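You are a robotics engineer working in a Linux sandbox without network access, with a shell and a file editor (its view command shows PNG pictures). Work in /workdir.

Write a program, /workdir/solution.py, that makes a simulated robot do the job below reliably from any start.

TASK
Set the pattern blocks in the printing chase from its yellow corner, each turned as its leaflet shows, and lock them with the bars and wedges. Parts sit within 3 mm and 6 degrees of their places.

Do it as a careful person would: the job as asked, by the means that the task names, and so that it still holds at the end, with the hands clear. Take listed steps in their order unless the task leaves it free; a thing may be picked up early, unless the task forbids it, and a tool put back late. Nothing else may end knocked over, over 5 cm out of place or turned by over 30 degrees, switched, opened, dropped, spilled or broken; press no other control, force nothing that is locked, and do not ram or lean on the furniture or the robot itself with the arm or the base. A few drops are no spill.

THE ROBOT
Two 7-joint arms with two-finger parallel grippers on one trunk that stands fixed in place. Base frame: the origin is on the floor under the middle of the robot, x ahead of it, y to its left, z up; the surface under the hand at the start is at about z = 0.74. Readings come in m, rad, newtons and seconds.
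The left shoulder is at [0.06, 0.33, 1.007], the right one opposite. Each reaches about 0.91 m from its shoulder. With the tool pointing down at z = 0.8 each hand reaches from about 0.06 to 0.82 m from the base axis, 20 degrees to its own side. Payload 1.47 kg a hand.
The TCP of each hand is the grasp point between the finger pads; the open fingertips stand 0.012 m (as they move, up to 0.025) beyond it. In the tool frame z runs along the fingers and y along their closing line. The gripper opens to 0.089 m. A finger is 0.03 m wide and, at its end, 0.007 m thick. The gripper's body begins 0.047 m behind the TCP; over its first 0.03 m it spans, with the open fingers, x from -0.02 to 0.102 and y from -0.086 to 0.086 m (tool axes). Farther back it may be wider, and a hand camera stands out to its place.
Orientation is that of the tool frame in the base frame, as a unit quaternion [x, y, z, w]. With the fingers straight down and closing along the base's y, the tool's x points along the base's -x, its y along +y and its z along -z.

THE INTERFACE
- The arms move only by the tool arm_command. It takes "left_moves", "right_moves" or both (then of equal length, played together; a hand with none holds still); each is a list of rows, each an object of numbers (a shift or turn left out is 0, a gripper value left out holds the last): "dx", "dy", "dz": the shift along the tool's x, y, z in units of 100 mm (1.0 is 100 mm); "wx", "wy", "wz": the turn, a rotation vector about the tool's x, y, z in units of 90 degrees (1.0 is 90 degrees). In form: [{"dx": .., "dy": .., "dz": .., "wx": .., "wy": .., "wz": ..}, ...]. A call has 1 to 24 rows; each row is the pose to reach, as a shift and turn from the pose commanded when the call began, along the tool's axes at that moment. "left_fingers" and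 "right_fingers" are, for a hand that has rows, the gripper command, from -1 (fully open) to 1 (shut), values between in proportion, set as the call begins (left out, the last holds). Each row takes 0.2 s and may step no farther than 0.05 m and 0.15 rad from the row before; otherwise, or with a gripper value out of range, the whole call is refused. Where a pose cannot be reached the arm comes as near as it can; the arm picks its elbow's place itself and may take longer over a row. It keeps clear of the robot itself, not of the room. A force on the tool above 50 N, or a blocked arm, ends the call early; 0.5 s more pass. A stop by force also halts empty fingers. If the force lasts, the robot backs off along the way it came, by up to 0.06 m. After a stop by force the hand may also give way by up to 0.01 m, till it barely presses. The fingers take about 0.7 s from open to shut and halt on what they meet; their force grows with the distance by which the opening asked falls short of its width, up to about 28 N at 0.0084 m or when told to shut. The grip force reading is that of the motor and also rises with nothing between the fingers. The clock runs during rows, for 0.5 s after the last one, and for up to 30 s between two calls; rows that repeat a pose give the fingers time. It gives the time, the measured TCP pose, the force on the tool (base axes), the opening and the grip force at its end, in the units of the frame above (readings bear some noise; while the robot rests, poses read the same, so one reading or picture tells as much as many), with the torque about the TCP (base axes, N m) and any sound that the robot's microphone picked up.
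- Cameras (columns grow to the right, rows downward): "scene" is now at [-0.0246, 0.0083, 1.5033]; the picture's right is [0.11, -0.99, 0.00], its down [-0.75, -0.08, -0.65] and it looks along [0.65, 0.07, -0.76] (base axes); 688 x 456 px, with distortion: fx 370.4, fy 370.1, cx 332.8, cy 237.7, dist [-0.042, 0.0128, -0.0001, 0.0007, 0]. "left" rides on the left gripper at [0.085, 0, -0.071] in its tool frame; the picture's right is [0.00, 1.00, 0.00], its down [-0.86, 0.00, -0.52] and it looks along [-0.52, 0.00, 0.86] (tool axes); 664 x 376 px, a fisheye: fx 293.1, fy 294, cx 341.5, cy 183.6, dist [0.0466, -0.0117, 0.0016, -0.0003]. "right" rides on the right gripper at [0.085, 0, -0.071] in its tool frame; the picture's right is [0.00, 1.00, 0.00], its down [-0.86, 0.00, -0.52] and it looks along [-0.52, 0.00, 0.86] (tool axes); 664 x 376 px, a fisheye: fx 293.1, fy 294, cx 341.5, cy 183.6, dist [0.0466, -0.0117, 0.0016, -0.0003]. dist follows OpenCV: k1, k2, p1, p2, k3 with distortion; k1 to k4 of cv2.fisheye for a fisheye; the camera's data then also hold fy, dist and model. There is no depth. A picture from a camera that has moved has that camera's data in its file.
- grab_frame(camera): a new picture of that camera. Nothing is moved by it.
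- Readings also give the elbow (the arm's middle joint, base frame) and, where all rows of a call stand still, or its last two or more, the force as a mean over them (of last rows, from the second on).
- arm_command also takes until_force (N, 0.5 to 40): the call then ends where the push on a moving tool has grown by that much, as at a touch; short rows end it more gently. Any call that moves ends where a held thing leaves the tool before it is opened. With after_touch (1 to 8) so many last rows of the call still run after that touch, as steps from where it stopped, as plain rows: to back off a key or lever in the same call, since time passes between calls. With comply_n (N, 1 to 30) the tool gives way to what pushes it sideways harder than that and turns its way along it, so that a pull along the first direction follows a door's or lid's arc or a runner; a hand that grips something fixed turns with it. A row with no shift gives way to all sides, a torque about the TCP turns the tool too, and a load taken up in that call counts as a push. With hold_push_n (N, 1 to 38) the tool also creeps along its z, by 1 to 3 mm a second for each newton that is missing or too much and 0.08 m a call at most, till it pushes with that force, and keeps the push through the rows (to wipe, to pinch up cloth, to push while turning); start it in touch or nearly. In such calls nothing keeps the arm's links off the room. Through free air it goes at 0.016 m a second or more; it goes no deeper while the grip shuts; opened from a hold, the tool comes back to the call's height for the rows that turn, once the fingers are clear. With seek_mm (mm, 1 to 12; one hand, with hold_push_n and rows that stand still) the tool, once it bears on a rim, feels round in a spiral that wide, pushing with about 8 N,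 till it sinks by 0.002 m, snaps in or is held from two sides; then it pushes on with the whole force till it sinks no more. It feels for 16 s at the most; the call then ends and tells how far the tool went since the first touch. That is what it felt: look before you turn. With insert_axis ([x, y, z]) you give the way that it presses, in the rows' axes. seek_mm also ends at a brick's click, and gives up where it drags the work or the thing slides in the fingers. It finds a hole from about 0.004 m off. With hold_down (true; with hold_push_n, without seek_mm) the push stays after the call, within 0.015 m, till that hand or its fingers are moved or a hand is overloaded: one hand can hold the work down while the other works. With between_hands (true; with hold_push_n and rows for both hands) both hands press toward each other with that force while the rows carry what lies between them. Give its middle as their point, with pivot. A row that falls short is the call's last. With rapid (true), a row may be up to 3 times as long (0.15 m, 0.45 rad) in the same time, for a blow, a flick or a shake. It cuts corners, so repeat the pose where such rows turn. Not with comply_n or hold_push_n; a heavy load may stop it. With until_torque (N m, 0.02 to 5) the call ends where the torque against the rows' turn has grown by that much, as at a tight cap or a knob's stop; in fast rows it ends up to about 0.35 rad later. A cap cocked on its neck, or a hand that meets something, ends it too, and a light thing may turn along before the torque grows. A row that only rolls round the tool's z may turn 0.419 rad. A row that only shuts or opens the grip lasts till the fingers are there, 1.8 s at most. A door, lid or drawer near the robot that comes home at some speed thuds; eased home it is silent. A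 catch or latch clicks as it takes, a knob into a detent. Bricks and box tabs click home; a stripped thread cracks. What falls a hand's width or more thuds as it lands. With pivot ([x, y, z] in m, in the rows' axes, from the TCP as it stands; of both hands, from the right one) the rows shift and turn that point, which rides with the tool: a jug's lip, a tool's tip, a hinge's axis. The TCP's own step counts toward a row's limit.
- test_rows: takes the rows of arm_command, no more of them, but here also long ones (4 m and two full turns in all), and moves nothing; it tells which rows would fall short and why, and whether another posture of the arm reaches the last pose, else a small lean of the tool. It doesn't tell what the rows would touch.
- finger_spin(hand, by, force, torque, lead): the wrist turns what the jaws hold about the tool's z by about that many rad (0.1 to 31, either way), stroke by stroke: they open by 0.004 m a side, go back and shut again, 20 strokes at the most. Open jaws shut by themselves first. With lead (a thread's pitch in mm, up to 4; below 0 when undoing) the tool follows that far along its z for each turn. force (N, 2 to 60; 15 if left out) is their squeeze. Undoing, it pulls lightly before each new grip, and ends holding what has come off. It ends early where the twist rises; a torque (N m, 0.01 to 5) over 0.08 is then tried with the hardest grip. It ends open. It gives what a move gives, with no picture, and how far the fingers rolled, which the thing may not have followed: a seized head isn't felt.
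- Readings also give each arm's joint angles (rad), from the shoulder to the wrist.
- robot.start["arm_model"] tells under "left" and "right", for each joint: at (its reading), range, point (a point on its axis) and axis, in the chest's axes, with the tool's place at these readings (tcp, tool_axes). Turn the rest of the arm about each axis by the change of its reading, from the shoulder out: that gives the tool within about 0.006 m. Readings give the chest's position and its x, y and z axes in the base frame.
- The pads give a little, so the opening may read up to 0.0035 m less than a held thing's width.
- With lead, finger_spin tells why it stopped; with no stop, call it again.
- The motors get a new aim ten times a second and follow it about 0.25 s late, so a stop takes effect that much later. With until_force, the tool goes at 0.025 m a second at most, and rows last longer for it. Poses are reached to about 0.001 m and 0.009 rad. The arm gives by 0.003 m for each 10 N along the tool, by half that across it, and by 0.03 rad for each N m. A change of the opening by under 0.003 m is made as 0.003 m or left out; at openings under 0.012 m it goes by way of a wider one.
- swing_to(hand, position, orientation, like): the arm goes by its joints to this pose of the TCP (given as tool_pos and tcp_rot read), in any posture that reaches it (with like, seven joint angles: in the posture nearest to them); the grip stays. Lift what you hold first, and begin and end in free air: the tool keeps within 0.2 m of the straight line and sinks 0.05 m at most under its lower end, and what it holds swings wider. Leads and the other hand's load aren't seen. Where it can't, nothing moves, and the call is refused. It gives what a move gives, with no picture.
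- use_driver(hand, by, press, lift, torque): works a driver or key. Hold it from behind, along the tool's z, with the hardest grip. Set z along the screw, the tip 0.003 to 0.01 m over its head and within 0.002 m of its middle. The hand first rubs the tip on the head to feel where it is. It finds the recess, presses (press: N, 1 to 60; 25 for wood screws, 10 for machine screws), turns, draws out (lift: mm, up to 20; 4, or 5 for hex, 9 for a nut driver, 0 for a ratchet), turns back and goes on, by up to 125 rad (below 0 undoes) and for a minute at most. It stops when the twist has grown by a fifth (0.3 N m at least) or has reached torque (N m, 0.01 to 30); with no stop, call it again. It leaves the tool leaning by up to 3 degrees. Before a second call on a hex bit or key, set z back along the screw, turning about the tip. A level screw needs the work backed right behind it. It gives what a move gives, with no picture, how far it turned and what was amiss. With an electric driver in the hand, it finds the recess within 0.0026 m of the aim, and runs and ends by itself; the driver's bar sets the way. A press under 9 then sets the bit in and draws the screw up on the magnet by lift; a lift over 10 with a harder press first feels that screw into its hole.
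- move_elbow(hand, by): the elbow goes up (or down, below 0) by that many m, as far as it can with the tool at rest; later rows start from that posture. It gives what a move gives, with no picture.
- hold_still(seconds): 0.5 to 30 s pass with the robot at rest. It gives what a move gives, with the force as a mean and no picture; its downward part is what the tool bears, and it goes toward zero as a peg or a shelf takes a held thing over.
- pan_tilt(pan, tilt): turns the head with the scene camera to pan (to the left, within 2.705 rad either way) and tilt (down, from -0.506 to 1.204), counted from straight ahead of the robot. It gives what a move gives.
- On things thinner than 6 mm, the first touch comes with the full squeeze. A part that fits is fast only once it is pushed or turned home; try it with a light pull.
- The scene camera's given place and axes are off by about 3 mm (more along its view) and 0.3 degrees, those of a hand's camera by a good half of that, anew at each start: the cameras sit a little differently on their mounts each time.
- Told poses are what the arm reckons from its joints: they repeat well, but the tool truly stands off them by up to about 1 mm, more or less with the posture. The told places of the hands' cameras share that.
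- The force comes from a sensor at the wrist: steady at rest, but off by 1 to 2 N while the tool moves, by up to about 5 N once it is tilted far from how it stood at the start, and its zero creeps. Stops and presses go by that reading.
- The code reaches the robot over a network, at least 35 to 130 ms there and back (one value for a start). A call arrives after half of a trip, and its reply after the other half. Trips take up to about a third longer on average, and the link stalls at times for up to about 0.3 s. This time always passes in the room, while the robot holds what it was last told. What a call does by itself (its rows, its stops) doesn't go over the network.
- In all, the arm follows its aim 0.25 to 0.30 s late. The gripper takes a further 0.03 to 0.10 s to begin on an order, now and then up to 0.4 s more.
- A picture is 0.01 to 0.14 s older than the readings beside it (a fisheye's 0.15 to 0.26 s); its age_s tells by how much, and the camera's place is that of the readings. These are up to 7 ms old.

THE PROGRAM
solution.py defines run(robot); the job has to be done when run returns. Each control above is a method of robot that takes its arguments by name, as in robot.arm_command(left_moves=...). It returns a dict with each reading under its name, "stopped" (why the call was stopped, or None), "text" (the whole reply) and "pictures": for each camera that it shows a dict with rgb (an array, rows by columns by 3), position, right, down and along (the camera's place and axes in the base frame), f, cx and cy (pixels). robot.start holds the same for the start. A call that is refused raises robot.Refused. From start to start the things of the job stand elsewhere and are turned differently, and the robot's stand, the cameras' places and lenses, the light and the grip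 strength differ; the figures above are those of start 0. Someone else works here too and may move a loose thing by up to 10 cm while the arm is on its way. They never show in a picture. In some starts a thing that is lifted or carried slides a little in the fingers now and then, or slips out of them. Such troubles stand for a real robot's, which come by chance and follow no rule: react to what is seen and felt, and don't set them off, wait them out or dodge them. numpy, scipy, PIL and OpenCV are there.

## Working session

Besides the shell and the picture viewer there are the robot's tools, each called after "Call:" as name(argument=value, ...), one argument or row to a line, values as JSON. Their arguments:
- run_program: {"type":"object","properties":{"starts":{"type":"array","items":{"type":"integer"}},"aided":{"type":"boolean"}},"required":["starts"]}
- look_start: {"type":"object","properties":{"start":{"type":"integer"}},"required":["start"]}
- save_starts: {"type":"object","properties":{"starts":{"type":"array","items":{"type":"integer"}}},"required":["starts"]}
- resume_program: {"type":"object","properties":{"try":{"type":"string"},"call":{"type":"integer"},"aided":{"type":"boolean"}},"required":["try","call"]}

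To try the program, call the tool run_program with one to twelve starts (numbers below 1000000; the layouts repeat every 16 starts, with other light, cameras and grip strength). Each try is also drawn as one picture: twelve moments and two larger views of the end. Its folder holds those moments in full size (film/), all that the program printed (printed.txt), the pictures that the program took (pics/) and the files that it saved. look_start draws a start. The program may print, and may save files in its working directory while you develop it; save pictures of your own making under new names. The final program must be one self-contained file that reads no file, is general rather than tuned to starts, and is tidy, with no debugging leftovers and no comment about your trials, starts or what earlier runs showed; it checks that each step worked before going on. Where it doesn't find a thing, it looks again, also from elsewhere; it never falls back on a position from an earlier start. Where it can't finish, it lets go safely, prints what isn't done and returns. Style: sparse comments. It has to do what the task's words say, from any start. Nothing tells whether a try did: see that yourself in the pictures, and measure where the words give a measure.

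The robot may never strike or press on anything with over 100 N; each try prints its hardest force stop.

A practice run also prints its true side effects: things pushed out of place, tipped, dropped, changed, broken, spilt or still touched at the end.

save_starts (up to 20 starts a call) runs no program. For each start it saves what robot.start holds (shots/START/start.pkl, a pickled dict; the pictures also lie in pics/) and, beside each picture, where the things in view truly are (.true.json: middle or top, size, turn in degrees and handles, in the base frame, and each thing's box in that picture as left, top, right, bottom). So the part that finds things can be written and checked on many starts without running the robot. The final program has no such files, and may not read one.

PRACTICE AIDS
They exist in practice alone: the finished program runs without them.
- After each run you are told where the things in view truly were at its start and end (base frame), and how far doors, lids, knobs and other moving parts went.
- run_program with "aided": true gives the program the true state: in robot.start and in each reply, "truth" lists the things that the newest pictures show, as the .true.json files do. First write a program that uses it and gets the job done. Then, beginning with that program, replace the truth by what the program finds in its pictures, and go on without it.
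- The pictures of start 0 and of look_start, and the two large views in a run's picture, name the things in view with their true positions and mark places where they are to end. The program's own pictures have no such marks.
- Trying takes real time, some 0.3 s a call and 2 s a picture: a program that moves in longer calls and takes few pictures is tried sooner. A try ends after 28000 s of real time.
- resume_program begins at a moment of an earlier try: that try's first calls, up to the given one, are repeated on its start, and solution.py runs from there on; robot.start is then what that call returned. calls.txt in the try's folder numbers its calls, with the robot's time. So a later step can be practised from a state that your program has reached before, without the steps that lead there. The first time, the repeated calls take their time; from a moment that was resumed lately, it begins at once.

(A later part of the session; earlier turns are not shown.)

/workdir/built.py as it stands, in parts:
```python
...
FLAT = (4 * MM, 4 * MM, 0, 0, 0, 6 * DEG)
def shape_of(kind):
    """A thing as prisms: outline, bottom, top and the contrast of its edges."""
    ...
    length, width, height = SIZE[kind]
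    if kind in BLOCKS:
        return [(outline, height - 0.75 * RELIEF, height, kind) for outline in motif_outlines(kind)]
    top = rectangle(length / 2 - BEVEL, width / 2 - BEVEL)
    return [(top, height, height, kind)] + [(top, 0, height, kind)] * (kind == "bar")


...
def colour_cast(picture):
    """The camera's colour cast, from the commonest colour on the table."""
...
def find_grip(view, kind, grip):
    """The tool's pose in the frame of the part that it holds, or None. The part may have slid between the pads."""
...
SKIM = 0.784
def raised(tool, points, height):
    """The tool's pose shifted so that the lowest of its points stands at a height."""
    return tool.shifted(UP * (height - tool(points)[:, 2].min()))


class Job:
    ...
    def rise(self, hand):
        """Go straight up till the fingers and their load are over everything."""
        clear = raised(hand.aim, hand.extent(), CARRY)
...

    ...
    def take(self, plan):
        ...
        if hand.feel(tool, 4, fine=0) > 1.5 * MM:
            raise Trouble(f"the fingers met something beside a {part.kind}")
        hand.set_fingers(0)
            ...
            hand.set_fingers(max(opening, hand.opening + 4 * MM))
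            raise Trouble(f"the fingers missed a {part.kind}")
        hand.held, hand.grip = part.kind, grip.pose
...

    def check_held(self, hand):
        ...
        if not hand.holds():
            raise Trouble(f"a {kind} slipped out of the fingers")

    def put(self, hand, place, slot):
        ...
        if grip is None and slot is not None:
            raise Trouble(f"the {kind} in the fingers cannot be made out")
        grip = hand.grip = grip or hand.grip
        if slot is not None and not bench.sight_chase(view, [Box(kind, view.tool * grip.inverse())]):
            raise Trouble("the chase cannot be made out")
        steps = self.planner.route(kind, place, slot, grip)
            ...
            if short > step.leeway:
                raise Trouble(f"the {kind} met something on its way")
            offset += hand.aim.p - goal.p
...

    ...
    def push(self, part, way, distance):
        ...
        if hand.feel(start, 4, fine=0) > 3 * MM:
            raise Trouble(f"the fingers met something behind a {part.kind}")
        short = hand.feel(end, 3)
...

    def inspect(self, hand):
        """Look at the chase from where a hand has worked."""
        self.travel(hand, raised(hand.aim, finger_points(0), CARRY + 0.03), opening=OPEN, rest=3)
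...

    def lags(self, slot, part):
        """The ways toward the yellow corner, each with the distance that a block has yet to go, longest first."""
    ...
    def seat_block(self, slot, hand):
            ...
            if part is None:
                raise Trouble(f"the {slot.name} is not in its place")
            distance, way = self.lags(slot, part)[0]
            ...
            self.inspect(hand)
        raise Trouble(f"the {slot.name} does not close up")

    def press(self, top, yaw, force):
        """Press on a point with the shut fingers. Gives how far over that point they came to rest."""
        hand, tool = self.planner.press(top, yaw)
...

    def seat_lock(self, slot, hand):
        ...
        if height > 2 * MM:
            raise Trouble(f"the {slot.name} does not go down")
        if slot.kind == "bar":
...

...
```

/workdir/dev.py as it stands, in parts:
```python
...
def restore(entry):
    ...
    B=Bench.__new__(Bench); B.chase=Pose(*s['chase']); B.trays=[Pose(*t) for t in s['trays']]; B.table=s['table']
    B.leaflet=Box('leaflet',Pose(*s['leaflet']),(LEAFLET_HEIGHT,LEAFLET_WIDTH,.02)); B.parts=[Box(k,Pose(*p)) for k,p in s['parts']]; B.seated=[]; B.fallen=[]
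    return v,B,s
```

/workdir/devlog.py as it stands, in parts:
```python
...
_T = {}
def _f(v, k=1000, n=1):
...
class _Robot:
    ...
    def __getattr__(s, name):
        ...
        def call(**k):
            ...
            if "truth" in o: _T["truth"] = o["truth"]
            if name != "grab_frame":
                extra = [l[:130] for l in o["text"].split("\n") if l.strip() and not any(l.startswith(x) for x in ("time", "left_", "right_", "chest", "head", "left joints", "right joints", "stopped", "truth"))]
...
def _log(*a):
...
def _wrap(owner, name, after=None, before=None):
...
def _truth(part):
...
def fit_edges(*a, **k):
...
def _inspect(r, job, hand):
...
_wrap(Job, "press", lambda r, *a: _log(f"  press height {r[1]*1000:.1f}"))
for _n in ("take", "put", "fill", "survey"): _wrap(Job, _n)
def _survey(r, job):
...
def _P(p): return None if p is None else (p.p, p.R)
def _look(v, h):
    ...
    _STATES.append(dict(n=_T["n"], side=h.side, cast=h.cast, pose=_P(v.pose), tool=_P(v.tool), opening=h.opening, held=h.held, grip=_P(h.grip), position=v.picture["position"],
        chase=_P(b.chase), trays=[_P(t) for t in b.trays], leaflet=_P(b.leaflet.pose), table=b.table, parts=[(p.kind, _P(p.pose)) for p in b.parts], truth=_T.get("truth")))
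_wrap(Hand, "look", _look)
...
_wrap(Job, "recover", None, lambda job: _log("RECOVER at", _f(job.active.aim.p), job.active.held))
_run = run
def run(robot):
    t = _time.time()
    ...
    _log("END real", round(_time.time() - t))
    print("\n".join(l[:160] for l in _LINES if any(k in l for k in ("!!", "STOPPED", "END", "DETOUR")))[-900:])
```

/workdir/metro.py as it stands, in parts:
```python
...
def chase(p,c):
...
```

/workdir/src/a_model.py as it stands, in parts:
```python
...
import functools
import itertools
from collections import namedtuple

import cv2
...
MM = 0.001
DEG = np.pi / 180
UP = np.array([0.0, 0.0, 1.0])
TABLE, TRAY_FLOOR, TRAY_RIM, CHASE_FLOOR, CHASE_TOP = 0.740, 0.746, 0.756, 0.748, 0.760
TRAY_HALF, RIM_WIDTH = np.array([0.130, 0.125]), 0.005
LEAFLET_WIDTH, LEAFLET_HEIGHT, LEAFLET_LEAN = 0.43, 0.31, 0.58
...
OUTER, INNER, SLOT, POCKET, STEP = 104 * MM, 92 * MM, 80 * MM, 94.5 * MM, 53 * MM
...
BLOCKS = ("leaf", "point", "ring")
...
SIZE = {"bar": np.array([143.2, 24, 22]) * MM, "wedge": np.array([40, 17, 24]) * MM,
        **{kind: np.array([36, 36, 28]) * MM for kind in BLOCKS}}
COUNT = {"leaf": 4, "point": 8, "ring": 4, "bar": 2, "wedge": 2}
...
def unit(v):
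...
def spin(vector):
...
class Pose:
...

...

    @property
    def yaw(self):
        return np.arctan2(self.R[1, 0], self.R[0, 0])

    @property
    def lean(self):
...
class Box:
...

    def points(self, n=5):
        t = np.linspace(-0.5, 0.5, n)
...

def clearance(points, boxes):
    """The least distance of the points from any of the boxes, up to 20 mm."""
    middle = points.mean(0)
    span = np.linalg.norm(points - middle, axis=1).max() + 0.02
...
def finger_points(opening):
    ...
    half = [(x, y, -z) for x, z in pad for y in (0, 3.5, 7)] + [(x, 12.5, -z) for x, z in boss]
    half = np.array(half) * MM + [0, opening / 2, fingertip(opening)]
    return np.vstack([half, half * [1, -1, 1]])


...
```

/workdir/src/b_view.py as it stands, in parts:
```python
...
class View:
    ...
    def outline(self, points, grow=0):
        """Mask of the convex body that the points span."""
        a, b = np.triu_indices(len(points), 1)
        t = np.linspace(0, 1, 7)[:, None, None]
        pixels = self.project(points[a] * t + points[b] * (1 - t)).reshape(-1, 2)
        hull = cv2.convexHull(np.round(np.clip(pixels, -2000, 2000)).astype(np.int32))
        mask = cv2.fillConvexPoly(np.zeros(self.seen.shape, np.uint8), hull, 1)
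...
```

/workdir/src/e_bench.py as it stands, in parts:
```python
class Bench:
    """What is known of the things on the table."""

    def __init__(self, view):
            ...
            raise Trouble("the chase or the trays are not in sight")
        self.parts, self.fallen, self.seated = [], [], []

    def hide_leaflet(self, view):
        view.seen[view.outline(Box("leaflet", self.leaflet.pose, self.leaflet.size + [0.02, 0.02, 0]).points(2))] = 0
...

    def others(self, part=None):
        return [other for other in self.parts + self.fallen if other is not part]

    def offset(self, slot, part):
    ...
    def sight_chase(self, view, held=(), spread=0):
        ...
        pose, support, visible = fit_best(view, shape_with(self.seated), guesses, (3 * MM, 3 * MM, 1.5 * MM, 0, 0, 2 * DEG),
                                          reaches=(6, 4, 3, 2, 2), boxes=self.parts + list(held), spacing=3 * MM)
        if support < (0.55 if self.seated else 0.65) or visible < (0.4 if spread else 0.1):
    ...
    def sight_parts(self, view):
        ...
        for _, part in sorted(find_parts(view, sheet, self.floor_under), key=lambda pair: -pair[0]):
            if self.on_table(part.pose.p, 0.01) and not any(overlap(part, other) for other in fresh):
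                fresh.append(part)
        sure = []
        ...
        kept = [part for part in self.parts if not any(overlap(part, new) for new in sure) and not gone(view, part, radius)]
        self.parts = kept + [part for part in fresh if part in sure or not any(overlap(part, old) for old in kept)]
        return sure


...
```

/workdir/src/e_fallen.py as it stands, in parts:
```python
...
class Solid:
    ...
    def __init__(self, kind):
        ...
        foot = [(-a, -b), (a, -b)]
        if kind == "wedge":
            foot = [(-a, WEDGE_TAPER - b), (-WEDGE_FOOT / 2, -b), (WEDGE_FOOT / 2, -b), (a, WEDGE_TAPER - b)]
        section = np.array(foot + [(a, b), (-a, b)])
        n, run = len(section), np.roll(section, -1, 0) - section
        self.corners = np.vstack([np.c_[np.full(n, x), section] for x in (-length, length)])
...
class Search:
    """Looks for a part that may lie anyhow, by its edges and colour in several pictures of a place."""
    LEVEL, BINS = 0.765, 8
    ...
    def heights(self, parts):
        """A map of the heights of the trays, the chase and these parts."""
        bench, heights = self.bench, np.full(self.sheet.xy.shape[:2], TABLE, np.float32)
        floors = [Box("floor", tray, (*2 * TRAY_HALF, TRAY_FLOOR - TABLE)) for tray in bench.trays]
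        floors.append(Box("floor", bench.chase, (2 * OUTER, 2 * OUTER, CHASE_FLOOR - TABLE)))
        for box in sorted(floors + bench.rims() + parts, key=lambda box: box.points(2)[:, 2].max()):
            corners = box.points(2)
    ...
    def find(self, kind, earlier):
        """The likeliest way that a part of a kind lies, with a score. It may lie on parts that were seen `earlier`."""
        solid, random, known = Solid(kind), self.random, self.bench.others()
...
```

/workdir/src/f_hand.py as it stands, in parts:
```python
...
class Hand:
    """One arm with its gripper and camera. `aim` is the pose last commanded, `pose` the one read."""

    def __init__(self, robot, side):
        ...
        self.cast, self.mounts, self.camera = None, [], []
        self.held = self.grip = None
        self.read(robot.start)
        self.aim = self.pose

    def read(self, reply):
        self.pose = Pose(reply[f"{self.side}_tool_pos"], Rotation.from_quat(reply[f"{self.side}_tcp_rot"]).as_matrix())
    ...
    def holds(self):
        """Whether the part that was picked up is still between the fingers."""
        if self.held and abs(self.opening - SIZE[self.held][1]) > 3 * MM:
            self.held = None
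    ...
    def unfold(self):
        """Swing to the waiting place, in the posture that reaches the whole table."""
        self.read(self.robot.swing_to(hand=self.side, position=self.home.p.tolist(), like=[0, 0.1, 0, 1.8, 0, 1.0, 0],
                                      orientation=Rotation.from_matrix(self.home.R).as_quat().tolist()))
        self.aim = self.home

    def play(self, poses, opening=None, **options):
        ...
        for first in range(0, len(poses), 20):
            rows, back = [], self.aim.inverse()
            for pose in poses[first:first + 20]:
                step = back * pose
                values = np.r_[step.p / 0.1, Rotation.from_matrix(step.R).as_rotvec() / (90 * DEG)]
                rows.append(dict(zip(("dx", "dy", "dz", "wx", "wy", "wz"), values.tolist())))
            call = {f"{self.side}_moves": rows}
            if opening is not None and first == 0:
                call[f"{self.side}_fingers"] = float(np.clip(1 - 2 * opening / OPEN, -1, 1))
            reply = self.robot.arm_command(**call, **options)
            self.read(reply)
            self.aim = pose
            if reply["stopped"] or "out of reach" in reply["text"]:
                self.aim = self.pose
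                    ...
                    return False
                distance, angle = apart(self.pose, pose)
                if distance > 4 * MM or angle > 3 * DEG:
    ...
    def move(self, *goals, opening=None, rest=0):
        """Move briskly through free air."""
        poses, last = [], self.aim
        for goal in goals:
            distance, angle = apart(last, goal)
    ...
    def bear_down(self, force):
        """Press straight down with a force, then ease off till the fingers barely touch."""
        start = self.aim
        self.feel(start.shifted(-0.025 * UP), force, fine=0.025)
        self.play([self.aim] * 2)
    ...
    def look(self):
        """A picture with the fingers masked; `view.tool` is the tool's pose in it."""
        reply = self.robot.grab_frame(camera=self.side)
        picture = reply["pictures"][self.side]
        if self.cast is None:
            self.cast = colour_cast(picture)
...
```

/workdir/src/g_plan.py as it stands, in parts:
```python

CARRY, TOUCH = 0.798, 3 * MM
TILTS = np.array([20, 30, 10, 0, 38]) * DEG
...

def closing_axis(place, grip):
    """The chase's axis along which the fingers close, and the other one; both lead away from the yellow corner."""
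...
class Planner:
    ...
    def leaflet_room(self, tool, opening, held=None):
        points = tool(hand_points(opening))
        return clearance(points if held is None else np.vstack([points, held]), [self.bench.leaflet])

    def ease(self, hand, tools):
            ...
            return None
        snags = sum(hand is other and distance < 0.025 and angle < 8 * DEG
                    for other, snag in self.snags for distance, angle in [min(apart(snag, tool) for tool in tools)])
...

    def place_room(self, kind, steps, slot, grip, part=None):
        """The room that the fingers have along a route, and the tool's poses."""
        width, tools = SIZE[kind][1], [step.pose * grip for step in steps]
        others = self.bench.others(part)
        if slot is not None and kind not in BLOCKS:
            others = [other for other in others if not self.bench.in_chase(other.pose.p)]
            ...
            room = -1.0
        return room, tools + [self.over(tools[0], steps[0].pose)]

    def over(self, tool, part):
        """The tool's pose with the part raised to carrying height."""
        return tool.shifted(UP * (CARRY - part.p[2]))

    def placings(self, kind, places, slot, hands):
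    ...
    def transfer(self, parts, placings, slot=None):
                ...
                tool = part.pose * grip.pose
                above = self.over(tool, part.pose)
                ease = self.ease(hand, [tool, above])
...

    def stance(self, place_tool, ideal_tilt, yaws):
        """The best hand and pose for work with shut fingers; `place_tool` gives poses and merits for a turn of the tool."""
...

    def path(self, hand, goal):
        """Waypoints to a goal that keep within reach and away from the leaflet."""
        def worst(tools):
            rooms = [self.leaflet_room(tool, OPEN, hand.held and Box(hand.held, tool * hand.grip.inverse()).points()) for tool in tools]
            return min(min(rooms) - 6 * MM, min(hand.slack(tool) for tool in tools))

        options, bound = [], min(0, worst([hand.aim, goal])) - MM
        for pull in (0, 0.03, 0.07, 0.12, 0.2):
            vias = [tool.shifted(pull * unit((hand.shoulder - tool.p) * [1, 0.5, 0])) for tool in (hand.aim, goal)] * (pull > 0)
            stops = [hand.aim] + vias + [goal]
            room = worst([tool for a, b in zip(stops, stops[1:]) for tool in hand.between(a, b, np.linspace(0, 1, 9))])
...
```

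```bash
cd /workdir && python3 - <<'E'
def sub(p, *pairs):
    s=open(p).read()
    for a,b in pairs:
        assert s.count(a)==1,(p,a,s.count(a))
        s=s.replace(a,b)
    open(p,'w').write(s)

sub('src/a_model.py',
("import itertools\n","import itertools\nimport re\n"),
("TRAY_HALF, RIM_WIDTH =","CARRY, SKIM = 0.798, 0.784\nTRAY_HALF, RIM_WIDTH ="),
('''    def points(self, n=5):''','''    @property
    def bottom(self):
        return self.points(2)[:, 2].min()

    def points(self, n=5):'''),
('''def clearance(points, boxes):
    """The least distance of the points from any of the boxes, up to 20 mm."""
''','''def clearance(points, boxes):
    """The least distance of the points from any of the boxes, up to 20 mm."""
'''),
('''    half = np.array(half)
    return np.vstack([half, half * [1, -1, 1], finger_points(opening)[::7]])
''','''    return np.vstack([half, np.array(half) * [1, -1, 1]])


def filled(points):
    """Points that fill the convex body which the given ones span."""
    a, b = np.triu_indices(len(points), 1)
    t = np.linspace(0, 1, 7)[:, None, None]
    return (points[a] * t + points[b] * (1 - t)).reshape(-1, 3)
'''))

sub('src/b_view.py',
('''        a, b = np.triu_indices(len(points), 1)
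        t = np.linspace(0, 1, 7)[:, None, None]
        pixels = self.project(points[a] * t + points[b] * (1 - t)).reshape(-1, 2)
''','''        pixels = self.project(filled(points))
'''))

sub('src/e_bench.py',
('''    """What is known of the things on the table."""
''','''    """What is known of the things on the table. `parts` stand upright on a floor, `fallen` ones lie anyhow."""
'''),
('''        self.parts, self.fallen, self.seated = [], [], []
''','''        self.parts, self.fallen, self.seated = [], [], []
        self.carry = CARRY
'''),
('''    def others(self, part=None):
        return [other for other in self.parts + self.fallen if other is not part]
''','''    def floors(self):
        trays = [Box("floor", tray, (*2 * TRAY_HALF, TRAY_FLOOR - TABLE)) for tray in self.trays]
        return trays + [Box("floor", self.chase, (2 * OUTER, 2 * OUTER, CHASE_FLOOR - TABLE))]

    def others(self, part=None):
        return [other for other in self.parts + self.fallen if other is not part]

    def missing(self):
        return [kind for kind in COUNT if sum(part.kind == kind for part in self.others()) < COUNT[kind]]

    def loose(self, slots):
        """The upright parts that do not lie in one of these places."""
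        placed = [self.occupant(slot) for slot in slots]
        return [part for part in self.parts if part not in placed]

    def upright(self, part):
        return part.pose.lean < 7 * DEG and abs(part.pose.p[2] - self.floor_under(part.pose.p)) < 4 * MM
'''),
('''boxes=self.parts + list(held), spacing=3 * MM)''','''boxes=self.others() + list(held), spacing=3 * MM)'''),
('''not any(overlap(part, other) for other in fresh):
                fresh.append(part)''','''not any(overlap(part, other) for other in fresh + self.fallen):
                fresh.append(part)'''),
('''        self.parts = kept + [part for part in fresh if part in sure or not any(overlap(part, old) for old in kept)]
        return sure
''','''        self.parts = kept + sure
        for part in fresh:
            if part.kind in self.missing() and not any(overlap(part, old) for old in self.parts):
                self.parts.append(part)
        return sure

    def borne_out(self, part, views):
        """Whether pictures from several sides agree that a part stands as it is thought to."""
        boxes = self.rims() + self.others(part)
        fits = [fit_edges(view, shape_of(part.kind), part.pose, np.array(FLAT) / 10, (2, 2), boxes)[1:] for view in views]
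        supports = [support for support, visible in fits if visible > 0.5]
        return len(supports) < 2 or np.mean(supports) > 0.55
'''))

sub('src/e_fallen.py',
('''        bench, heights = self.bench, np.full(self.sheet.xy.shape[:2], TABLE, np.float32)
        floors = [Box("floor", tray, (*2 * TRAY_HALF, TRAY_FLOOR - TABLE)) for tray in bench.trays]
        floors.append(Box("floor", bench.chase, (2 * OUTER, 2 * OUTER, CHASE_FLOOR - TABLE)))
        for box in sorted(floors + bench.rims() + parts, key''','''        heights = np.full(self.sheet.xy.shape[:2], TABLE, np.float32)
        for box in sorted(self.bench.floors() + self.bench.rims() + parts, key'''))

sub('src/f_hand.py',
("self.held = self.grip = None","self.held = self.grip = self.width = None"),
("        self.aim = self.pose\n\n    def read(","        self.aim = self.origin = self.pose\n\n    def call(self, control, **arguments):\n        try:\n            return getattr(self.robot, control)(**arguments)\n        except self.robot.Refused as refusal:\n            raise Trouble(f\"the {self.side} arm refused: {refusal}\")\n\n    def read("),
("`aim` is the pose last commanded, `pose` the one read.","`aim` is the pose last commanded, `pose` the one read, `origin` where it set out."),
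("abs(self.opening - SIZE[self.held][1]) > 3 * MM","self.opening < self.width - 5 * MM"),
('''        self.read(self.robot.swing_to(hand=self.side, position=self.home.p.tolist(), like=[0, 0.1, 0, 1.8, 0, 1.0, 0],
                                      orientation=Rotation.from_matrix(self.home.R).as_quat().tolist()))
        self.aim = self.home
''','''        self.read(self.call("swing_to", hand=self.side, position=self.home.p.tolist(), like=[0, 0.1, 0, 1.8, 0, 1.0, 0],
                            orientation=Rotation.from_matrix(self.home.R).as_quat().tolist()))
        self.aim = self.home

    def rows(self, poses):
        steps = [self.aim.inverse() * pose for pose in poses]
        values = [np.r_[step.p / 0.1, Rotation.from_matrix(step.R).as_rotvec() / (90 * DEG)].tolist() for step in steps]
        return {f"{self.side}_moves": [dict(zip(("dx", "dy", "dz", "wx", "wy", "wz"), row)) for row in values]}

    def falls_short(self, stops):
        """The first of a series of poses that the arm would not get to, or None."""
        legs = [(pose, b) for a, b in zip([self.aim] + stops, stops)
                for pose in self.between(a, b, np.linspace(0, 1, int(abs(self.swivel(a, b))) + 2)[1:])][:24]
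        row = re.search(r"fall short: rows? (\\d+)", self.call("test_rows", **self.rows([pose for pose, _ in legs]))["text"])
        return legs[int(row[1]) - 1][1] if row else None
'''),
('''            rows, back = [], self.aim.inverse()
            for pose in poses[first:first + 20]:
                step = back * pose
                values = np.r_[step.p / 0.1, Rotation.from_matrix(step.R).as_rotvec() / (90 * DEG)]
                rows.append(dict(zip(("dx", "dy", "dz", "wx", "wy", "wz"), values.tolist())))
            call = {f"{self.side}_moves": rows}
            if opening is not None and first == 0:
                call[f"{self.side}_fingers"] = float(np.clip(1 - 2 * opening / OPEN, -1, 1))
            reply = self.robot.arm_command(**call, **options)
            self.read(reply)
            self.aim = pose
''','''            call, goal = self.rows(poses[first:first + 20]), poses[:first + 20][-1]
            if opening is not None and first == 0:
                call[f"{self.side}_fingers"] = float(np.clip(1 - 2 * opening / OPEN, -1, 1))
            reply = self.call("arm_command", **call, **options)
            self.read(reply)
            self.aim = goal
'''),
("distance, angle = apart(self.pose, pose)","distance, angle = apart(self.pose, goal)"),
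('''        poses, last = [], self.aim
''','''        poses, last, self.origin = [], self.aim, self.aim
'''),
('''        start = self.aim
        self.feel(start.shifted(-0.025 * UP), force, fine=0.025)''','''        self.feel(self.aim.shifted(-0.025 * UP), force, fine=0.025)'''),
('''        reply = self.robot.grab_frame(camera=self.side)
        picture = reply["pictures"][self.side]
''','''        picture = self.call("grab_frame", camera=self.side)["pictures"][self.side]
'''))

sub('src/g_plan.py',
("CARRY, TOUCH = 0.798, 3 * MM","TOUCH = 3 * MM"),
('''def closing_axis(place, grip):''','''def odd_grips(part):
    """Ways to hold a part that lies anyhow: for each turn of the tool, a list of grips."""
    body, solid = np.array([*part.size[:2], body_height(part.kind)]), Solid(part.kind)
    middle = part.pose * Pose(UP * body[2] / 2)
    pad = np.array([(x, 0, -z) for x in np.arange(-13.5, 14, 3) for z in np.arange(1.5, 20, 3)]) * MM
    for axis, sign, tilt in itertools.product(range(3), (1, -1), np.arange(-30, 61, 15) * DEG):
        closing, width, found = sign * part.pose.R[:, axis], body[axis], []
        if width > 0.05 or abs(closing[2]) > 0.75:
            continue
        frame = np.stack([unit(np.cross(closing, UP)), closing, approach(closing)], 1)
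        turn = frame @ tool_turn(0, tilt)
        for ahead, over in itertools.product(np.arange(-8, 9, 4) * MM, np.arange(-3, 14, 4) * MM):
            tip = Pose(middle.p + frame @ [ahead, 0, over], turn)
            touch = middle.inverse()(tip(pad + [0, width / 2 - MM, 0]))
            bite = (touch @ solid.normals.T < solid.depths).all(1).sum()
            if bite >= 8:
                tool = tip * Pose(-UP * fingertip(width))
                merit = min(bite, 28) / 14 - 30 * abs(ahead) - 2 * abs(closing[2]) - 0.5 * abs(tilt - 15 * DEG)
                found.append(Grip(part.pose.inverse() * tool, width, merit))
        yield found


def approach(closing):
    """The most nearly upright way along which fingers that close this way can come and go."""
    return unit(UP - closing * closing[2])


def resting_turns(kind):
    """How a part may be laid on the table. A bar let go near its balance tips onto its foot."""
    return FACES_UP[:3] + [spin([side * 33 * DEG, 0, 0]) for side in (1, -1)] if kind == "bar" else FACES_UP


def closing_axis(place, grip):'''),
('''        points = tool(hand_points(opening))
        return clearance(points if held is None else np.vstack([points, held]), [self.bench.leaflet])
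''','''        points = [hand_points(opening), finger_points(opening)[::7]] + [held] * (held is not None)
        return clearance(tool(np.vstack(points)), [self.bench.leaflet])

    def body_room(self, tool, opening, boxes):
        """The room round the gripper's body where it leans far over."""
        points = tool(filled(hand_points(opening)))
        low = points[points[:, 2] < max(0.83, points[:, 2].min() + MM)]
        return min(clearance(low, boxes), low[:, 2].min() - TABLE, self.leaflet_room(tool, opening))
'''),
("hand is other and distance < 0.025 and angle < 8 * DEG","hand is other and distance < 0.04 and angle < 14 * DEG"),
('''    def place_room(self, kind, steps, slot, grip, part=None):''','''    def place_room(self, kind, steps, slot, grip):'''),
("        others = self.bench.others(part)\n        if slot is not None","        others = self.bench.others()\n        if slot is not None"),
('''        return room, tools + [self.over(tools[0], steps[0].pose)]

    def over(self, tool, part):
        """The tool's pose with the part raised to carrying height."""
        return tool.shifted(UP * (CARRY - part.p[2]))
''','''        return room, tools + [self.over(kind, steps[0].pose, grip)]

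    def over(self, kind, pose, grip):
        """The tool's pose with a part raised from a pose to carrying height."""
        return (pose * grip).shifted(UP * (self.bench.carry - Box(kind, pose).bottom))

    def stops(self, plan):
        """The poses that the tool passes in a plan."""
        kind, grip = plan.part.kind, plan.grip.pose
        steps = self.route(kind, plan.place, plan.slot, grip)
        first, last = self.over(kind, plan.part.pose, grip), self.over(kind, steps[0].pose, grip)
        return (self.path(plan.hand, plan.hand.aim, first) + [plan.part.pose * grip, first]
                + self.path(plan.hand, first, last) + [steps[-1].pose * grip])
'''),
("above = self.over(tool, part.pose)","above = self.over(part.kind, part.pose, grip.pose)"),
('''    def stance(self, place_tool''','''    def clearing(self, parts):
        """A plan that moves one of these upright parts to a free place, or None."""
        plans = [self.transfer([part], self.placings(part.kind, self.spots(part.kind), None, self.hands)) for part in parts]
        return max(filter(None, plans), key=lambda plan: plan.score, default=None)

    def odd_room(self, part, grip):
        """The best opening for picking a fallen part, and the room that the fingers then have."""
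        tool, boxes = part.pose * grip.pose, self.bench.floors() + self.bench.rims() + self.bench.others(part)
        lifts = np.outer([0, 0.012, 0.024], approach(tool.R[:, 1]))[:, None]
        rooms = []
        for spare in (14 * MM, 9 * MM, 6 * MM):
            points = (tool(finger_points(grip.width + spare)) + lifts).reshape(-1, 3)
            rooms.append((min(spare / 2 - MM, clearance(points, boxes), points[:, 2].min() - part.bottom), grip.width + spare))
            if rooms[-1][0] == spare / 2 - MM:
                break
        return max(rooms)

    def righting(self, part):
        """A plan that lays a fallen part on a free place, turned as far toward upright as the wrist allows."""
        kind, boxes, spot, plans = part.kind, self.bench.rims() + self.bench.others(part), self.free_spot(part.kind, part), []
        for family in odd_grips(part):
            picks = []
            for grip in family:
                tool = part.pose * grip.pose
                if max(hand.slack(tool) for hand in self.hands) > 0:
                    room, opening = self.odd_room(part, grip)
                    if room > 0.5 * MM and self.body_room(tool, opening, boxes) > 6 * MM:
                        picks.append((grip.merit + min(room, 5 * MM) / (2 * MM), grip))
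            for turn in resting_turns(kind):
                rest = Pose(R=turn).shifted(-turn @ UP * part.size[2] / 2)
                rest = rest.shifted(-UP * Box(kind, rest).bottom)
                fit = [(merit, grip) for merit, grip in picks if (rest * grip.pose)(finger_points(grip.width + 8 * MM))[:, 2].min() > 3 * MM]
                if fit:
                    merit, grip = max(fit, key=lambda pick: pick[0])
                    tool = rest * grip.pose
                    if tool.lean > 112 * DEG and tool.R[2, 0] > -0.6:
                        plans += self.layings(part, grip, rest, spot, merit + 6 * turn[2, 2] - 20 * Box(kind, rest).centre[2], boxes)
        return max(plans, key=lambda plan: plan.score, default=None)

    def layings(self, part, grip, rest, spot, merit, boxes):
        """Plans for laying a part on a spot, each with another turn about the upright."""
        start = part.pose * grip.pose
        for yaw in np.arange(0, 360, 45) * DEG:
            place = Pose.flat(*spot, yaw) * rest
            end = place * grip.pose
            tools = [start, end] + [self.over(part.kind, pose, grip.pose) for pose in (part.pose, place)]
            for hand in self.hands:
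                ease = self.ease(hand, tools)
                if ease is not None and self.body_room(end, grip.width + 8 * MM, boxes) > 10 * MM:
                    facing = abs(place.R[:, 2] @ spin(hand.bearing(end) * UP)[:, 0])
                    strain = 0.3 * (abs(hand.twist(start)) + abs(hand.twist(end))) + self.effort(hand, start)
                    yield Plan(merit + ease + 0.7 * facing - strain, hand, part, grip, place, None)

    def stance(self, place_tool'''),
('''    def path(self, hand, goal):
        """Waypoints to a goal that keep within reach and away from the leaflet."""
        def worst(tools):
            rooms = [self.leaflet_room(tool, OPEN, hand.held and Box(hand.held, tool * hand.grip.inverse()).points()) for tool in tools]
            return min(min(rooms) - 6 * MM, min(hand.slack(tool) for tool in tools))

        options, bound = [], min(0, worst([hand.aim, goal])) - MM
''','''    def path(self, hand, start, goal):
        """Waypoints to a goal that keep within reach and away from the leaflet."""
        def worst(tools):
            return min(min(self.leaflet_room(tool, OPEN, hand.extent()) - 6 * MM, hand.slack(tool)) for tool in tools)

        options, bound = [], min(0, worst([start, goal])) - MM
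'''),
("for tool in (hand.aim, goal)] * (pull > 0)\n            stops = [hand.aim] + vias + [goal]","for tool in (start, goal)] * (pull > 0)\n            stops = [start] + vias + [goal]"),
)
E
cat > src/h_job.py <<'E'


SIDES = np.array([(-0.06, 0, 0), (0, 0.06, 0), (0.06, 0, 0), (0, -0.06, 0)])
PATIENCE = 14


def raised(tool, points, height):
    """The tool's pose shifted so that the lowest of its points stands at a height."""
    return tool.shifted(UP * (height - tool(points)[:, 2].min()))


def level_distance(a, b):
    return np.linalg.norm((a - b)[:2])


class Job:
    def __init__(self, robot):
        self.robot, self.slots = robot, forme()
        self.hands = [Hand(robot, side) for side in ("left", "right")]
        self.bench = self.planner = None
        self.active = self.hands[0]

    # Getting about

    def rise(self, hand):
        """Go straight up till the fingers and their load are over everything."""
        clear = raised(hand.aim, hand.extent(), self.bench.carry)
        if clear.p[2] > hand.aim.p[2] + 0.008:
            hand.move(clear)

    def park(self, hand):
        if apart(hand.aim, hand.home)[0] > 0.01:
            self.rise(hand)
            hand.move(*self.planner.path(hand, hand.aim, hand.home), opening=OPEN)

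    def travel(self, hand, *goals, opening=None, rest=0):
        for other in self.hands:
            if other is not hand:
                self.park(other)
        self.active = hand
        self.rise(hand)
        hand.move(*self.planner.path(hand, hand.aim, goals[0]), *goals[1:], opening=opening, rest=rest)

    # Looking

    def look_down(self, point, height, hand=None):
        hand = hand or self.hands[int(point[1] < 0)]
        self.travel(hand, self.planner.vantage(hand, point, height), opening=OPEN, rest=2)
        return hand.look()

    def read_scene(self):
        """The table as the head's camera shows it, from the first direction in which all is found."""
        for pan, tilt in ((0, 0.85), (0.2, 0.7), (-0.2, 1.0), (0, 0.6)):
            self.robot.pan_tilt(pan=pan, tilt=tilt)
            self.robot.hold_still(seconds=0.5)
            picture = self.robot.grab_frame(camera="scene")["pictures"]["scene"]
            try:
                return Bench(View(picture, colour_cast(picture)))
            except Trouble as trouble:
                last = trouble
        raise last

    def measure_chase(self):
        """Better a rough place of the chase with a hand's camera."""
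        for hand in sorted(self.hands, key=lambda hand: -hand.sign * self.bench.chase.p[1]):
            if self.bench.sight_chase(self.look_down(self.bench.chase.p + [-0.03, 0.02, 0], 0.93, hand), spread=0.02):
                return
        raise Trouble("the chase cannot be made out")

    def find_chase_again(self):
        for hand in self.hands:
            self.park(hand)
        self.bench.move_chase(self.read_scene().chase)
        self.measure_chase()

    def survey(self):
        for hand in self.hands:
            hand.unfold()
        bench = self.bench = self.read_scene()
        self.planner = Planner(bench, self.hands)
        rough = bench.chase
        self.measure_chase()
        bench.shift_surroundings((bench.chase.p - rough.p) * [1, 1, 0])
        for tray in sorted(bench.trays, key=lambda tray: -tray.p[1] * rough.p[1]):
            for ahead, out in ((-0.07, 0.03), (0.05, 0), (0.04, 0.1)):
                view = self.look_down(tray.p + [ahead, out * np.sign(tray.p[1]), 0], 0.93)
                bench.sight_trays(view)
                bench.sight_parts(view)

    def glance(self, place):
        self.bench.sight_parts(self.look_down(place, 0.93))

    def examine(self, place):
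        """Look at a place from four sides and make out the parts there, however they lie."""
        bench, hand = self.bench, self.hands[int(place[1] < 0)]
        views = [self.look_down(place + side, 0.87, hand) for side in SIDES]
        if bench.in_chase(place) and not any([bench.sight_chase(view) for view in views]):
            self.find_chase_again()
        earlier = list(bench.parts)
        bench.fallen = [part for part in bench.fallen if level_distance(part.centre, place) > 0.1]
        for view in views:
            bench.sight_parts(view)
        near = [part for part in bench.parts if level_distance(part.centre, place) < 0.13]
        for part in [part for part in near if not bench.borne_out(part, views)]:
            bench.parts.remove(part)
        search = Search(views, place, bench)
        for part in bench.loose(bench.seated):
            undisturbed = any(apart(part.pose, old.pose)[0] < 3 * MM for old in earlier) and level_distance(part.centre, place) > 0.03
            if part in near and part.kind not in BLOCKS and not undisturbed:
                bench.parts.remove(part)
                found, score = search.find(part.kind, earlier)
                if score > 1 and not bench.upright(found):
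                    bench.fallen.append(found)
                else:
                    bench.parts.append(part)
        while bench.missing():
            found, score = max((search.find(kind, earlier) for kind in bench.missing()), key=lambda pair: pair[1])
            if score < 1:
                break
            bench.fallen.append(found)

    def account(self, place):
        """Look about, nearest places first, till no part is missing."""
        spots = [np.array([x, y, TABLE]) for x in (0.41, 0.58, 0.75) for y in np.arange(-0.51, 0.52, 0.17)]
        spots = sorted([spot for spot in spots if self.bench.on_table(spot, -0.05)], key=lambda spot: level_distance(spot, place))
        for look, where in [(self.glance, place), *itertools.product((self.glance, self.examine), spots)]:
            if self.bench.missing() and not self.bench.fallen:
                look(where)

    def inspect(self, hand):
        """Look at the chase from where a hand has worked."""
        self.travel(hand, raised(hand.aim, finger_points(0), CARRY + 0.03), opening=OPEN, rest=3)
        view = hand.look()
        self.bench.sight_chase(view)
        return self.bench.sight_parts(view)

    # Moving parts

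    def reachable(self, make_plan, *arguments):
        """A plan that the arm itself reckons it can follow, or None."""
        for _ in range(8):
            plan = make_plan(*arguments)
            short = plan and plan.hand.falls_short(self.planner.stops(plan))
            if not short:
                return plan
            self.planner.snags.append((plan.hand, short))
        return plan

    def grasp(self, hand, part, grip, opening, tolerance):
        """Go down to a part from over it and shut the fingers on it."""
        tool = part.pose * grip.pose
        way = approach(tool.R[:, 1])
        lift = (part.points(2) @ way).max() + 10 * MM - (tool(finger_points(opening)) @ way).min()
        hand.move(tool.shifted(lift * way), opening=opening, rest=1)
        if hand.feel(tool, 4, fine=0) > 1.5 * MM + tolerance / 5:
            self.planner.snags.append((hand, tool))
            raise Trouble(f"the fingers met something beside a {part.kind}")
        hand.set_fingers(0)
        if abs(hand.opening - grip.width) > tolerance:
            hand.set_fingers(max(opening, hand.opening + 5 * MM))
            raise Trouble(f"the fingers missed a {part.kind}")
        hand.held, hand.grip, hand.width = part.kind, grip.pose, hand.opening

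    def take(self, plan):
        """Pick an upright part up, after a last look at it."""
        hand, grip, bench = plan.hand, plan.grip, self.bench
        self.travel(hand, self.planner.over(plan.part.kind, plan.part.pose, grip.pose), opening=OPEN, rest=2)
        part = same_part(plan.part, bench.sight_parts(hand.look()))
        room, opening = self.planner.pick_room(part, grip) if part else (0, 0)
        if room < 0.3 * MM:
            if plan.part in bench.parts:
                self.planner.snags.append((hand, hand.aim))
            raise Trouble(f"a {plan.part.kind} does not lie as it did")
        self.grasp(hand, part, grip, opening, 1.2 * MM)
        bench.parts.remove(part)

    def check_held(self, hand):
        kind = hand.held
        if not hand.holds():
            raise Trouble(f"a {kind} slipped out of the fingers")

    def lay(self, hand, place, slot, extra_height):
        """Carry the held part over its place, see how it sits in the fingers, and feel it home."""
        kind, bench, planner = hand.held, self.bench, self.planner
        first = planner.route(kind, place, slot, hand.grip)[0].pose
        self.travel(hand, planner.over(kind, first, hand.grip).shifted(extra_height * UP), rest=2)
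        self.check_held(hand)
        view = hand.look()
        grip = find_grip(view, kind, hand.grip)
        if grip is None and slot is not None:
            raise Trouble(f"the {kind} in the fingers cannot be made out")
        grip = hand.grip = grip or hand.grip
        if slot is not None and not bench.sight_chase(view, [Box(kind, view.tool * grip.inverse())]):
            raise Trouble("the chase cannot be made out")
        steps = planner.route(kind, place, slot, grip)
        if slot is not None and planner.place_room(kind, steps, slot, grip)[0] < -1.5 * MM:
            raise Trouble(f"the {kind} has slid too far in the fingers")
        hand.move(raised(steps[0].pose * grip, hand.extent(), SKIM))
        offset = np.zeros(3)
        for step in steps:
            goal = (step.pose * grip).shifted(offset)
            short = hand.feel(goal, step.guard)
            self.check_held(hand)
            if short > step.leeway:
                raise Trouble(f"the {kind} met something on its way")
            offset += hand.aim.p - goal.p

    def put(self, hand, place, slot):
        """Lay the held part in a place, at the second try if need be, and let go of it."""
        try:
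            self.lay(hand, place, slot, 0)
        except Trouble:
            self.check_held(hand)
            self.lay(hand, place, slot, 0.03)
        pose = hand.aim * hand.grip.inverse()
        self.bench.parts.append(Box(hand.held, Pose.flat(*pose.p[:2], self.bench.floor_under(pose.p), pose.yaw)))
        self.let_go(hand, 5 * MM)

    def let_go(self, hand, spare):
        hand.set_fingers(hand.width + spare)
        hand.held = None
        if abs(hand.aim.R[2, 1]) > 0.2:
            hand.feel(hand.aim.shifted(0.035 * approach(hand.aim.R[:, 1])), 8, fine=0)
        self.rise(hand)

    def lower(self, hand, tool):
        """Let the held part down by feel and leave it there."""
        self.travel(hand, raised(tool, hand.extent(), self.bench.carry))
        self.check_held(hand)
        hand.move(raised(tool, hand.extent(), TABLE + 0.025))
        hand.feel(tool.shifted(-6 * MM * UP), 3, fine=10 * MM)
        self.let_go(hand, 8 * MM)

    def clear_away(self, parts):
        plan = self.reachable(self.planner.clearing, parts)
        if plan is None:
            raise Trouble("the fingers have no room for a grip")
        self.take(plan)
        self.put(plan.hand, plan.place, None)

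    def make_room(self, parts):
        """Move away a loose part that stands close to one of these."""
        others = [other for other in self.bench.loose(self.bench.seated) if other not in parts]
        self.clear_away([other for other in others if any(part.distance(other.points()).min() < 0.02 for part in parts)])

    def stand_up(self, part):
        """One move that brings a fallen part nearer to standing upright on the free table."""
        plan = self.reachable(self.planner.righting, part)
        if plan is None:
            return self.make_room([part])
        hand, grip = plan.hand, plan.grip
        opening = self.planner.odd_room(part, grip)[1]
        self.travel(hand, self.planner.over(part.kind, part.pose, grip.pose), opening=opening)
        self.grasp(hand, part, grip, opening, 11 * MM)
        self.bench.fallen.remove(part)
        self.lower(hand, plan.place * grip.pose)
        self.examine(Box(part.kind, plan.place).centre)
        self.account(part.centre)

    # Setting the forme

    def push(self, part, way, distance):
        """Slide a part along with the back of the shut fingers."""
        hand, (start, end) = self.planner.push(part, way, distance)
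        points = finger_points(0)
        self.travel(hand, raised(start, points, self.bench.carry), raised(start, points, SKIM), opening=0, rest=1)
        if hand.feel(start, 4, fine=0) > 3 * MM:
            raise Trouble(f"the fingers met something behind a {part.kind}")
        short = hand.feel(end, 3)
        part.pose = part.pose.shifted(way * np.clip(distance + 2 * MM - short, 0, distance))
        hand.move(hand.aim.shifted(-4.5 * MM * way))
        self.rise(hand)
        return hand

    def press(self, top, yaw, force=0):
        """Press on a point with the shut fingers. Gives how far over that point they came to rest."""
        hand, tool = self.planner.press(top, yaw)
        points = finger_points(0)
        self.travel(hand, raised(tool, points, self.bench.carry), raised(tool, points, SKIM + 4 * MM), opening=0, rest=1)
        hand.feel(tool.shifted(-4 * MM * UP), 4, fine=10 * MM)
        if force and hand.pose.p[2] - tool.p[2] < 9 * MM:
            hand.bear_down(force)
        height = hand.pose.p[2] - tool.p[2]
        self.rise(hand)
        return height

    def placed(self, slot):
        part = self.bench.occupant(slot)
        if part is None:
            raise Trouble(f"the {slot.name} is not in its place")
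        return part

    def lag(self, slot):
        """The longer distance that a block has yet to go toward the yellow corner, with the chase's axis along which it lags."""
        shift = np.r_[self.bench.offset(slot, self.placed(slot))[0], 0]
        return max(((shift @ axis, axis) for axis in (ALONG_ROW, DOWN_COLUMN)), key=lambda lag: lag[0])

    def push_line(self, slot, distance, axis):
        """Push a block home, by way of the last one in its line."""
        line = [other for other in self.bench.seated + [slot] if np.linalg.norm(np.cross(other.pose.p - slot.pose.p, axis)) < MM]
        self.push(self.placed(max(line, key=lambda other: other.pose.p @ axis)), -self.bench.chase.R @ axis, distance)

    def seat_block(self, slot):
        for attempt in range(4):
            distance, axis = self.lag(slot)
            if distance > (1.6 + 0.3 * attempt) * MM:
                self.push_line(slot, distance, axis)
            elif attempt:
                return
            self.inspect(self.active)
        raise Trouble(f"the {slot.name} does not close up")

    def seat_lock(self, slot):
        """See that a bar or wedge is down, close the bar up to the blocks, press the wedge home."""
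        self.inspect(self.active)
        part, force = self.placed(slot), 30 if slot.kind == "wedge" else 0
        if self.press(part.top, part.pose.yaw, force) > 2 * MM:
            along = part.pose.R[:, 0]
            ends = [self.press(part.top + side * 0.3 * part.size[0] * along, part.pose.yaw) for side in (1, -1)]
            self.push(part, along * np.sign(ends[1] - ends[0]), 4 * MM)
            if self.press(part.top, part.pose.yaw, force) > 2 * MM:
                raise Trouble(f"the {slot.name} does not go down")
        if slot.kind == "bar":
            lag = self.bench.offset(slot, part)[0] @ outward(slot)[:2]
            self.push(part, -self.bench.chase.R @ outward(slot), max(lag, 0) + MM)
        self.inspect(self.active)

    def fill(self, slot):
        """Bring a part to a place and seat it, or take a step toward that."""
        bench = self.bench
        if bench.occupant(slot) is None:
            parts = [part for part in bench.loose(bench.seated) if part.kind == slot.kind]
            if not parts:
                raise Trouble(f"no {slot.kind} is to be found")
            plan = self.reachable(self.planner.plan, slot, parts)
            if plan is None:
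                return self.make_room(parts)
            self.take(plan)
            self.put(plan.hand, plan.place, plan.slot)
            if plan.slot is None:
                return
        elif not bench.in_chase(self.active.aim.p):
            self.look_down(bench.occupant(slot).centre, 0.87)
        (self.seat_block if slot.kind in BLOCKS else self.seat_lock)(slot)
        bench.seated.append(slot)

    def step(self):
        """Do the next thing: stand a fallen part up, clear the chase of a stray one, close up, or fill a place."""
        bench = self.bench
        bench.carry = CARRY + 0.035 * bool(bench.fallen or bench.missing())
        if bench.fallen:
            return self.stand_up(max(bench.fallen, key=lambda part: part.centre[2]))
        if all(slot.kind in BLOCKS for slot in bench.seated):
            bench.seated = [slot for slot in bench.seated if bench.occupant(slot) and self.lag(slot)[0] < 3 * MM]
        slot = self.unfilled()[0]
        strays = [part for part in bench.loose(self.slots[:self.slots.index(slot) + 1] + bench.seated)
                  if any(bench.in_chase(point) for point in part.points())]
        if strays:
            return self.clear_away(strays)
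        self.fill(slot)

    def unfilled(self):
        return [slot for slot in self.slots if slot not in self.bench.seated]

    def empty(self, hand):
        """Lay what a hand still holds on the free table. Gives the place."""
        rest = hand.aim * hand.grip.inverse()
        turn = max(resting_turns(hand.held), key=lambda turn: turn[2] @ rest.R[2])
        places = [spot * resting(hand.held, turn) for spot in self.planner.spots(hand.held)]
        place = max(places, key=lambda place: (self.planner.ease(hand, [place * hand.grip]) or -9) - 0.3 * abs(hand.twist(place * hand.grip)))
        if turn is FACES_UP[0]:
            self.put(hand, place, None)
        else:
            self.lower(hand, place * hand.grip)
        return place.p

    def recover(self):
        """After a trouble: empty the hand, and find out how things lie now."""
        hand, self.bench.carry = self.active, CARRY + 0.035
        back = (hand.origin.p - hand.aim.p) * [1, 1, 0]
        places = [hand.aim([0, 0, 0.02]) + back * min(1, 0.04 / (np.linalg.norm(back) + MM)) * bool(hand.held)]
        hand.play([hand.aim] * 2)
        if hand.holds():
            places.append(self.empty(hand))
        for place in places:
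            self.examine(place)
        self.account(places[0])

    def faults(self):
        """Look the finished forme over. Gives the places whose parts are not seen within the limits."""
        bench, good = self.bench, set()
        for side in [np.zeros(3), *SIDES]:
            if len(good) < len(self.slots):
                view = self.look_down(bench.chase.p + side, 0.89, self.active)
                bench.sight_chase(view)
                sure = bench.sight_parts(view)
                for slot in self.slots:
                    if bench.occupant(slot) in sure:
                        shift, turn = bench.offset(slot, bench.occupant(slot))
                        good |= {slot} if np.linalg.norm(shift) < 3 * MM and abs(turn) < 6 * DEG else set()
        return [slot for slot in self.slots if slot not in good]

    def work(self):
        """Gives what is not done."""
        self.survey()
        self.account(self.bench.trays[0].p)
        most, tries, troubles = 0, 0, []
        while self.unfilled():
            tries, most = (0, len(self.bench.seated)) if len(self.bench.seated) > most else (tries + 1, most)
            if tries > PATIENCE:
                return [f"the {slot.name} is not set" for slot in self.unfilled()] + troubles[-1:]
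            try:
                if self.upset:
                    self.recover()
                self.upset = False
                self.step()
            except Trouble as trouble:
                self.upset = True
                troubles.append(str(trouble))
        return [f"the {slot.name} is not seen to be in its place" for slot in self.faults()]

    def finish(self):
        """Leave nothing in the fingers and take the hands away."""
        for hand in sorted(self.hands, key=lambda hand: hand is not self.active) if self.planner else ():
            if hand.holds():
                self.empty(hand)
            self.park(hand)


def run(robot):
    job = Job(robot)
    for stage in (job.work, job.finish):
        try:
            undone = stage()
        except Trouble as trouble:
            undone = [str(trouble)]
        for line in undone or ():
            print("Not done:", line)
E
python3 - <<'E'
def sub(p, *pairs):
    s=open(p).read()
    for a,b in pairs:
        assert s.count(a)==1,(p,a,s.count(a))
        s=s.replace(a,b)
    open(p,'w').write(s)
sub('/workdir/src/h_job.py',("        self.active = self.hands[0]\n","        self.active, self.upset = self.hands[0], False\n"))
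sub('/workdir/src/g_plan.py',
('''def closing_axis(place, grip):''','''def resting(kind, turn):
    """The pose of a turned part that lies on the plane z = 0, over the origin."""
    pose = Pose(-turn @ UP * SIZE[kind][2] / 2, turn)
    return pose.shifted(-UP * Box(kind, pose).bottom)


def closing_axis(place, grip):'''),
('''                rest = Pose(R=turn).shifted(-turn @ UP * part.size[2] / 2)
                rest = rest.shifted(-UP * Box(kind, rest).bottom)
''','''                rest = resting(kind, turn)
'''))
sub('/workdir/src/e_fallen.py',
('''with a score. It may lie''','''with a score that is over 1 for a good match. It may lie'''),
('''        if kind == "wedge":
            return ways[0], scores[0]
        return max(ways, key=self.relief if kind in BLOCKS else lambda bar: bar.pose.R[2, 2]), scores[0]
''','''        if kind in BLOCKS:
            return max(ways, key=self.relief), scores[0] / 0.43
        return ways[int(kind == "bar" and R[0, 2, 2] < 0)], scores[0] / 0.33
'''))
E
sed -i 's/^_wrap(Job, "press".*/_wrap(Job, "press", lambda r, *a: _log(f"  press height {r*1000:.1f}"))/; s/^for _n in ("take", "put", "fill", "survey")/for _n in ("grasp", "take", "lay", "put", "lower", "fill", "step", "recover", "survey")/' devlog.py
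python3 - <<'E'
p='/workdir/devlog.py'; s=open(p).read()
s=s.replace('''_run = run
''','''def _box(b): return f"{b.kind} {_f(b.centre)} up {_f(b.pose.R[:, 2], 1, 2)}" + _truth(b)
_wrap(Search, "find", lambda r, *a: _log(f"  search {r[1]:.2f}", _box(r[0])))
_wrap(Job, "examine", lambda r, job, p: _log("  examined: missing", job.bench.missing(), "fallen", [_box(b) for b in job.bench.fallen]), lambda job, p: _log("EXAMINE", _f(p)))
_wrap(Job, "glance", None, lambda job, p: _log("GLANCE", _f(p), job.bench.missing()))
_wrap(Bench, "borne_out", lambda r, b, part, v: r or _log("  not borne out", _box(part)))
_wrap(Hand, "falls_short", lambda r, h, st: r and _log("  SHORT", h.side, _f(r.p), f"head {heading(r)/DEG:.0f} lean {180-r.lean/DEG:.0f}", _T["o"]["text"][25:120]))
def _right(r, pl, part):
    if r is None: return _log("RIGHT None", _box(part))
    a, b = part.pose * r.grip.pose, r.place * r.grip.pose
    t = lambda q: f"h{heading(q)/DEG:.0f} t{np.arctan2(q.R[2,0], -q.R[2,2])/DEG:.0f} r{np.arcsin(q.R[2,1])/DEG:.0f}"
    _log("RIGHT", part.kind, r.hand.side, f"{r.score:.1f} w{r.grip.width*1000:.0f} m{r.grip.merit:.1f} up {part.pose.R[2,2]:.2f}->{r.place.R[2,2]:.2f}", t(a), "->", t(b), _f(r.place.p), f"cpu {_T['dt']:.1f}")
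_wrap(Planner, "righting", _right)
_wrap(Planner, "clearing", lambda r, pl, parts: _log("CLEAR", [_box(p) for p in parts], r and _box(r.part)))
_wrap(Job, "faults", lambda r, job: (_inspect([], job, None), _log("FAULTS", [s.name for s in r])))
_run = run
''')
s=s.replace('if name != "grab_frame":','if name not in ("grab_frame", "test_rows"):')
s=s.replace('''parts=[(p.kind, _P(p.pose)) for p in b.parts],''','''parts=[(p.kind, _P(p.pose)) for p in b.parts], fallen=[(p.kind, _P(p.pose)) for p in b.fallen], seated=[s.name for s in b.seated],''')
s=s.replace('("!!", "STOPPED", "END", "DETOUR")))[-900:]','("!!", "END", "FAULTS")))[-500:]').replace("l[:160]","l[:90]")
open(p,'w').write(s)
s=open('/workdir/dev.py').read().replace("B.seated=[]; B.fallen=[]","B.seated=[q for q in forme() if q.name in s.get('seated',[])]; B.fallen=[Box(k,Pose(*p)) for k,p in s.get('fallen',[])]; B.carry=CARRY"); open('/workdir/dev.py','w').write(s)
E
./mk.sh
```

```text
1979 solution.py
```

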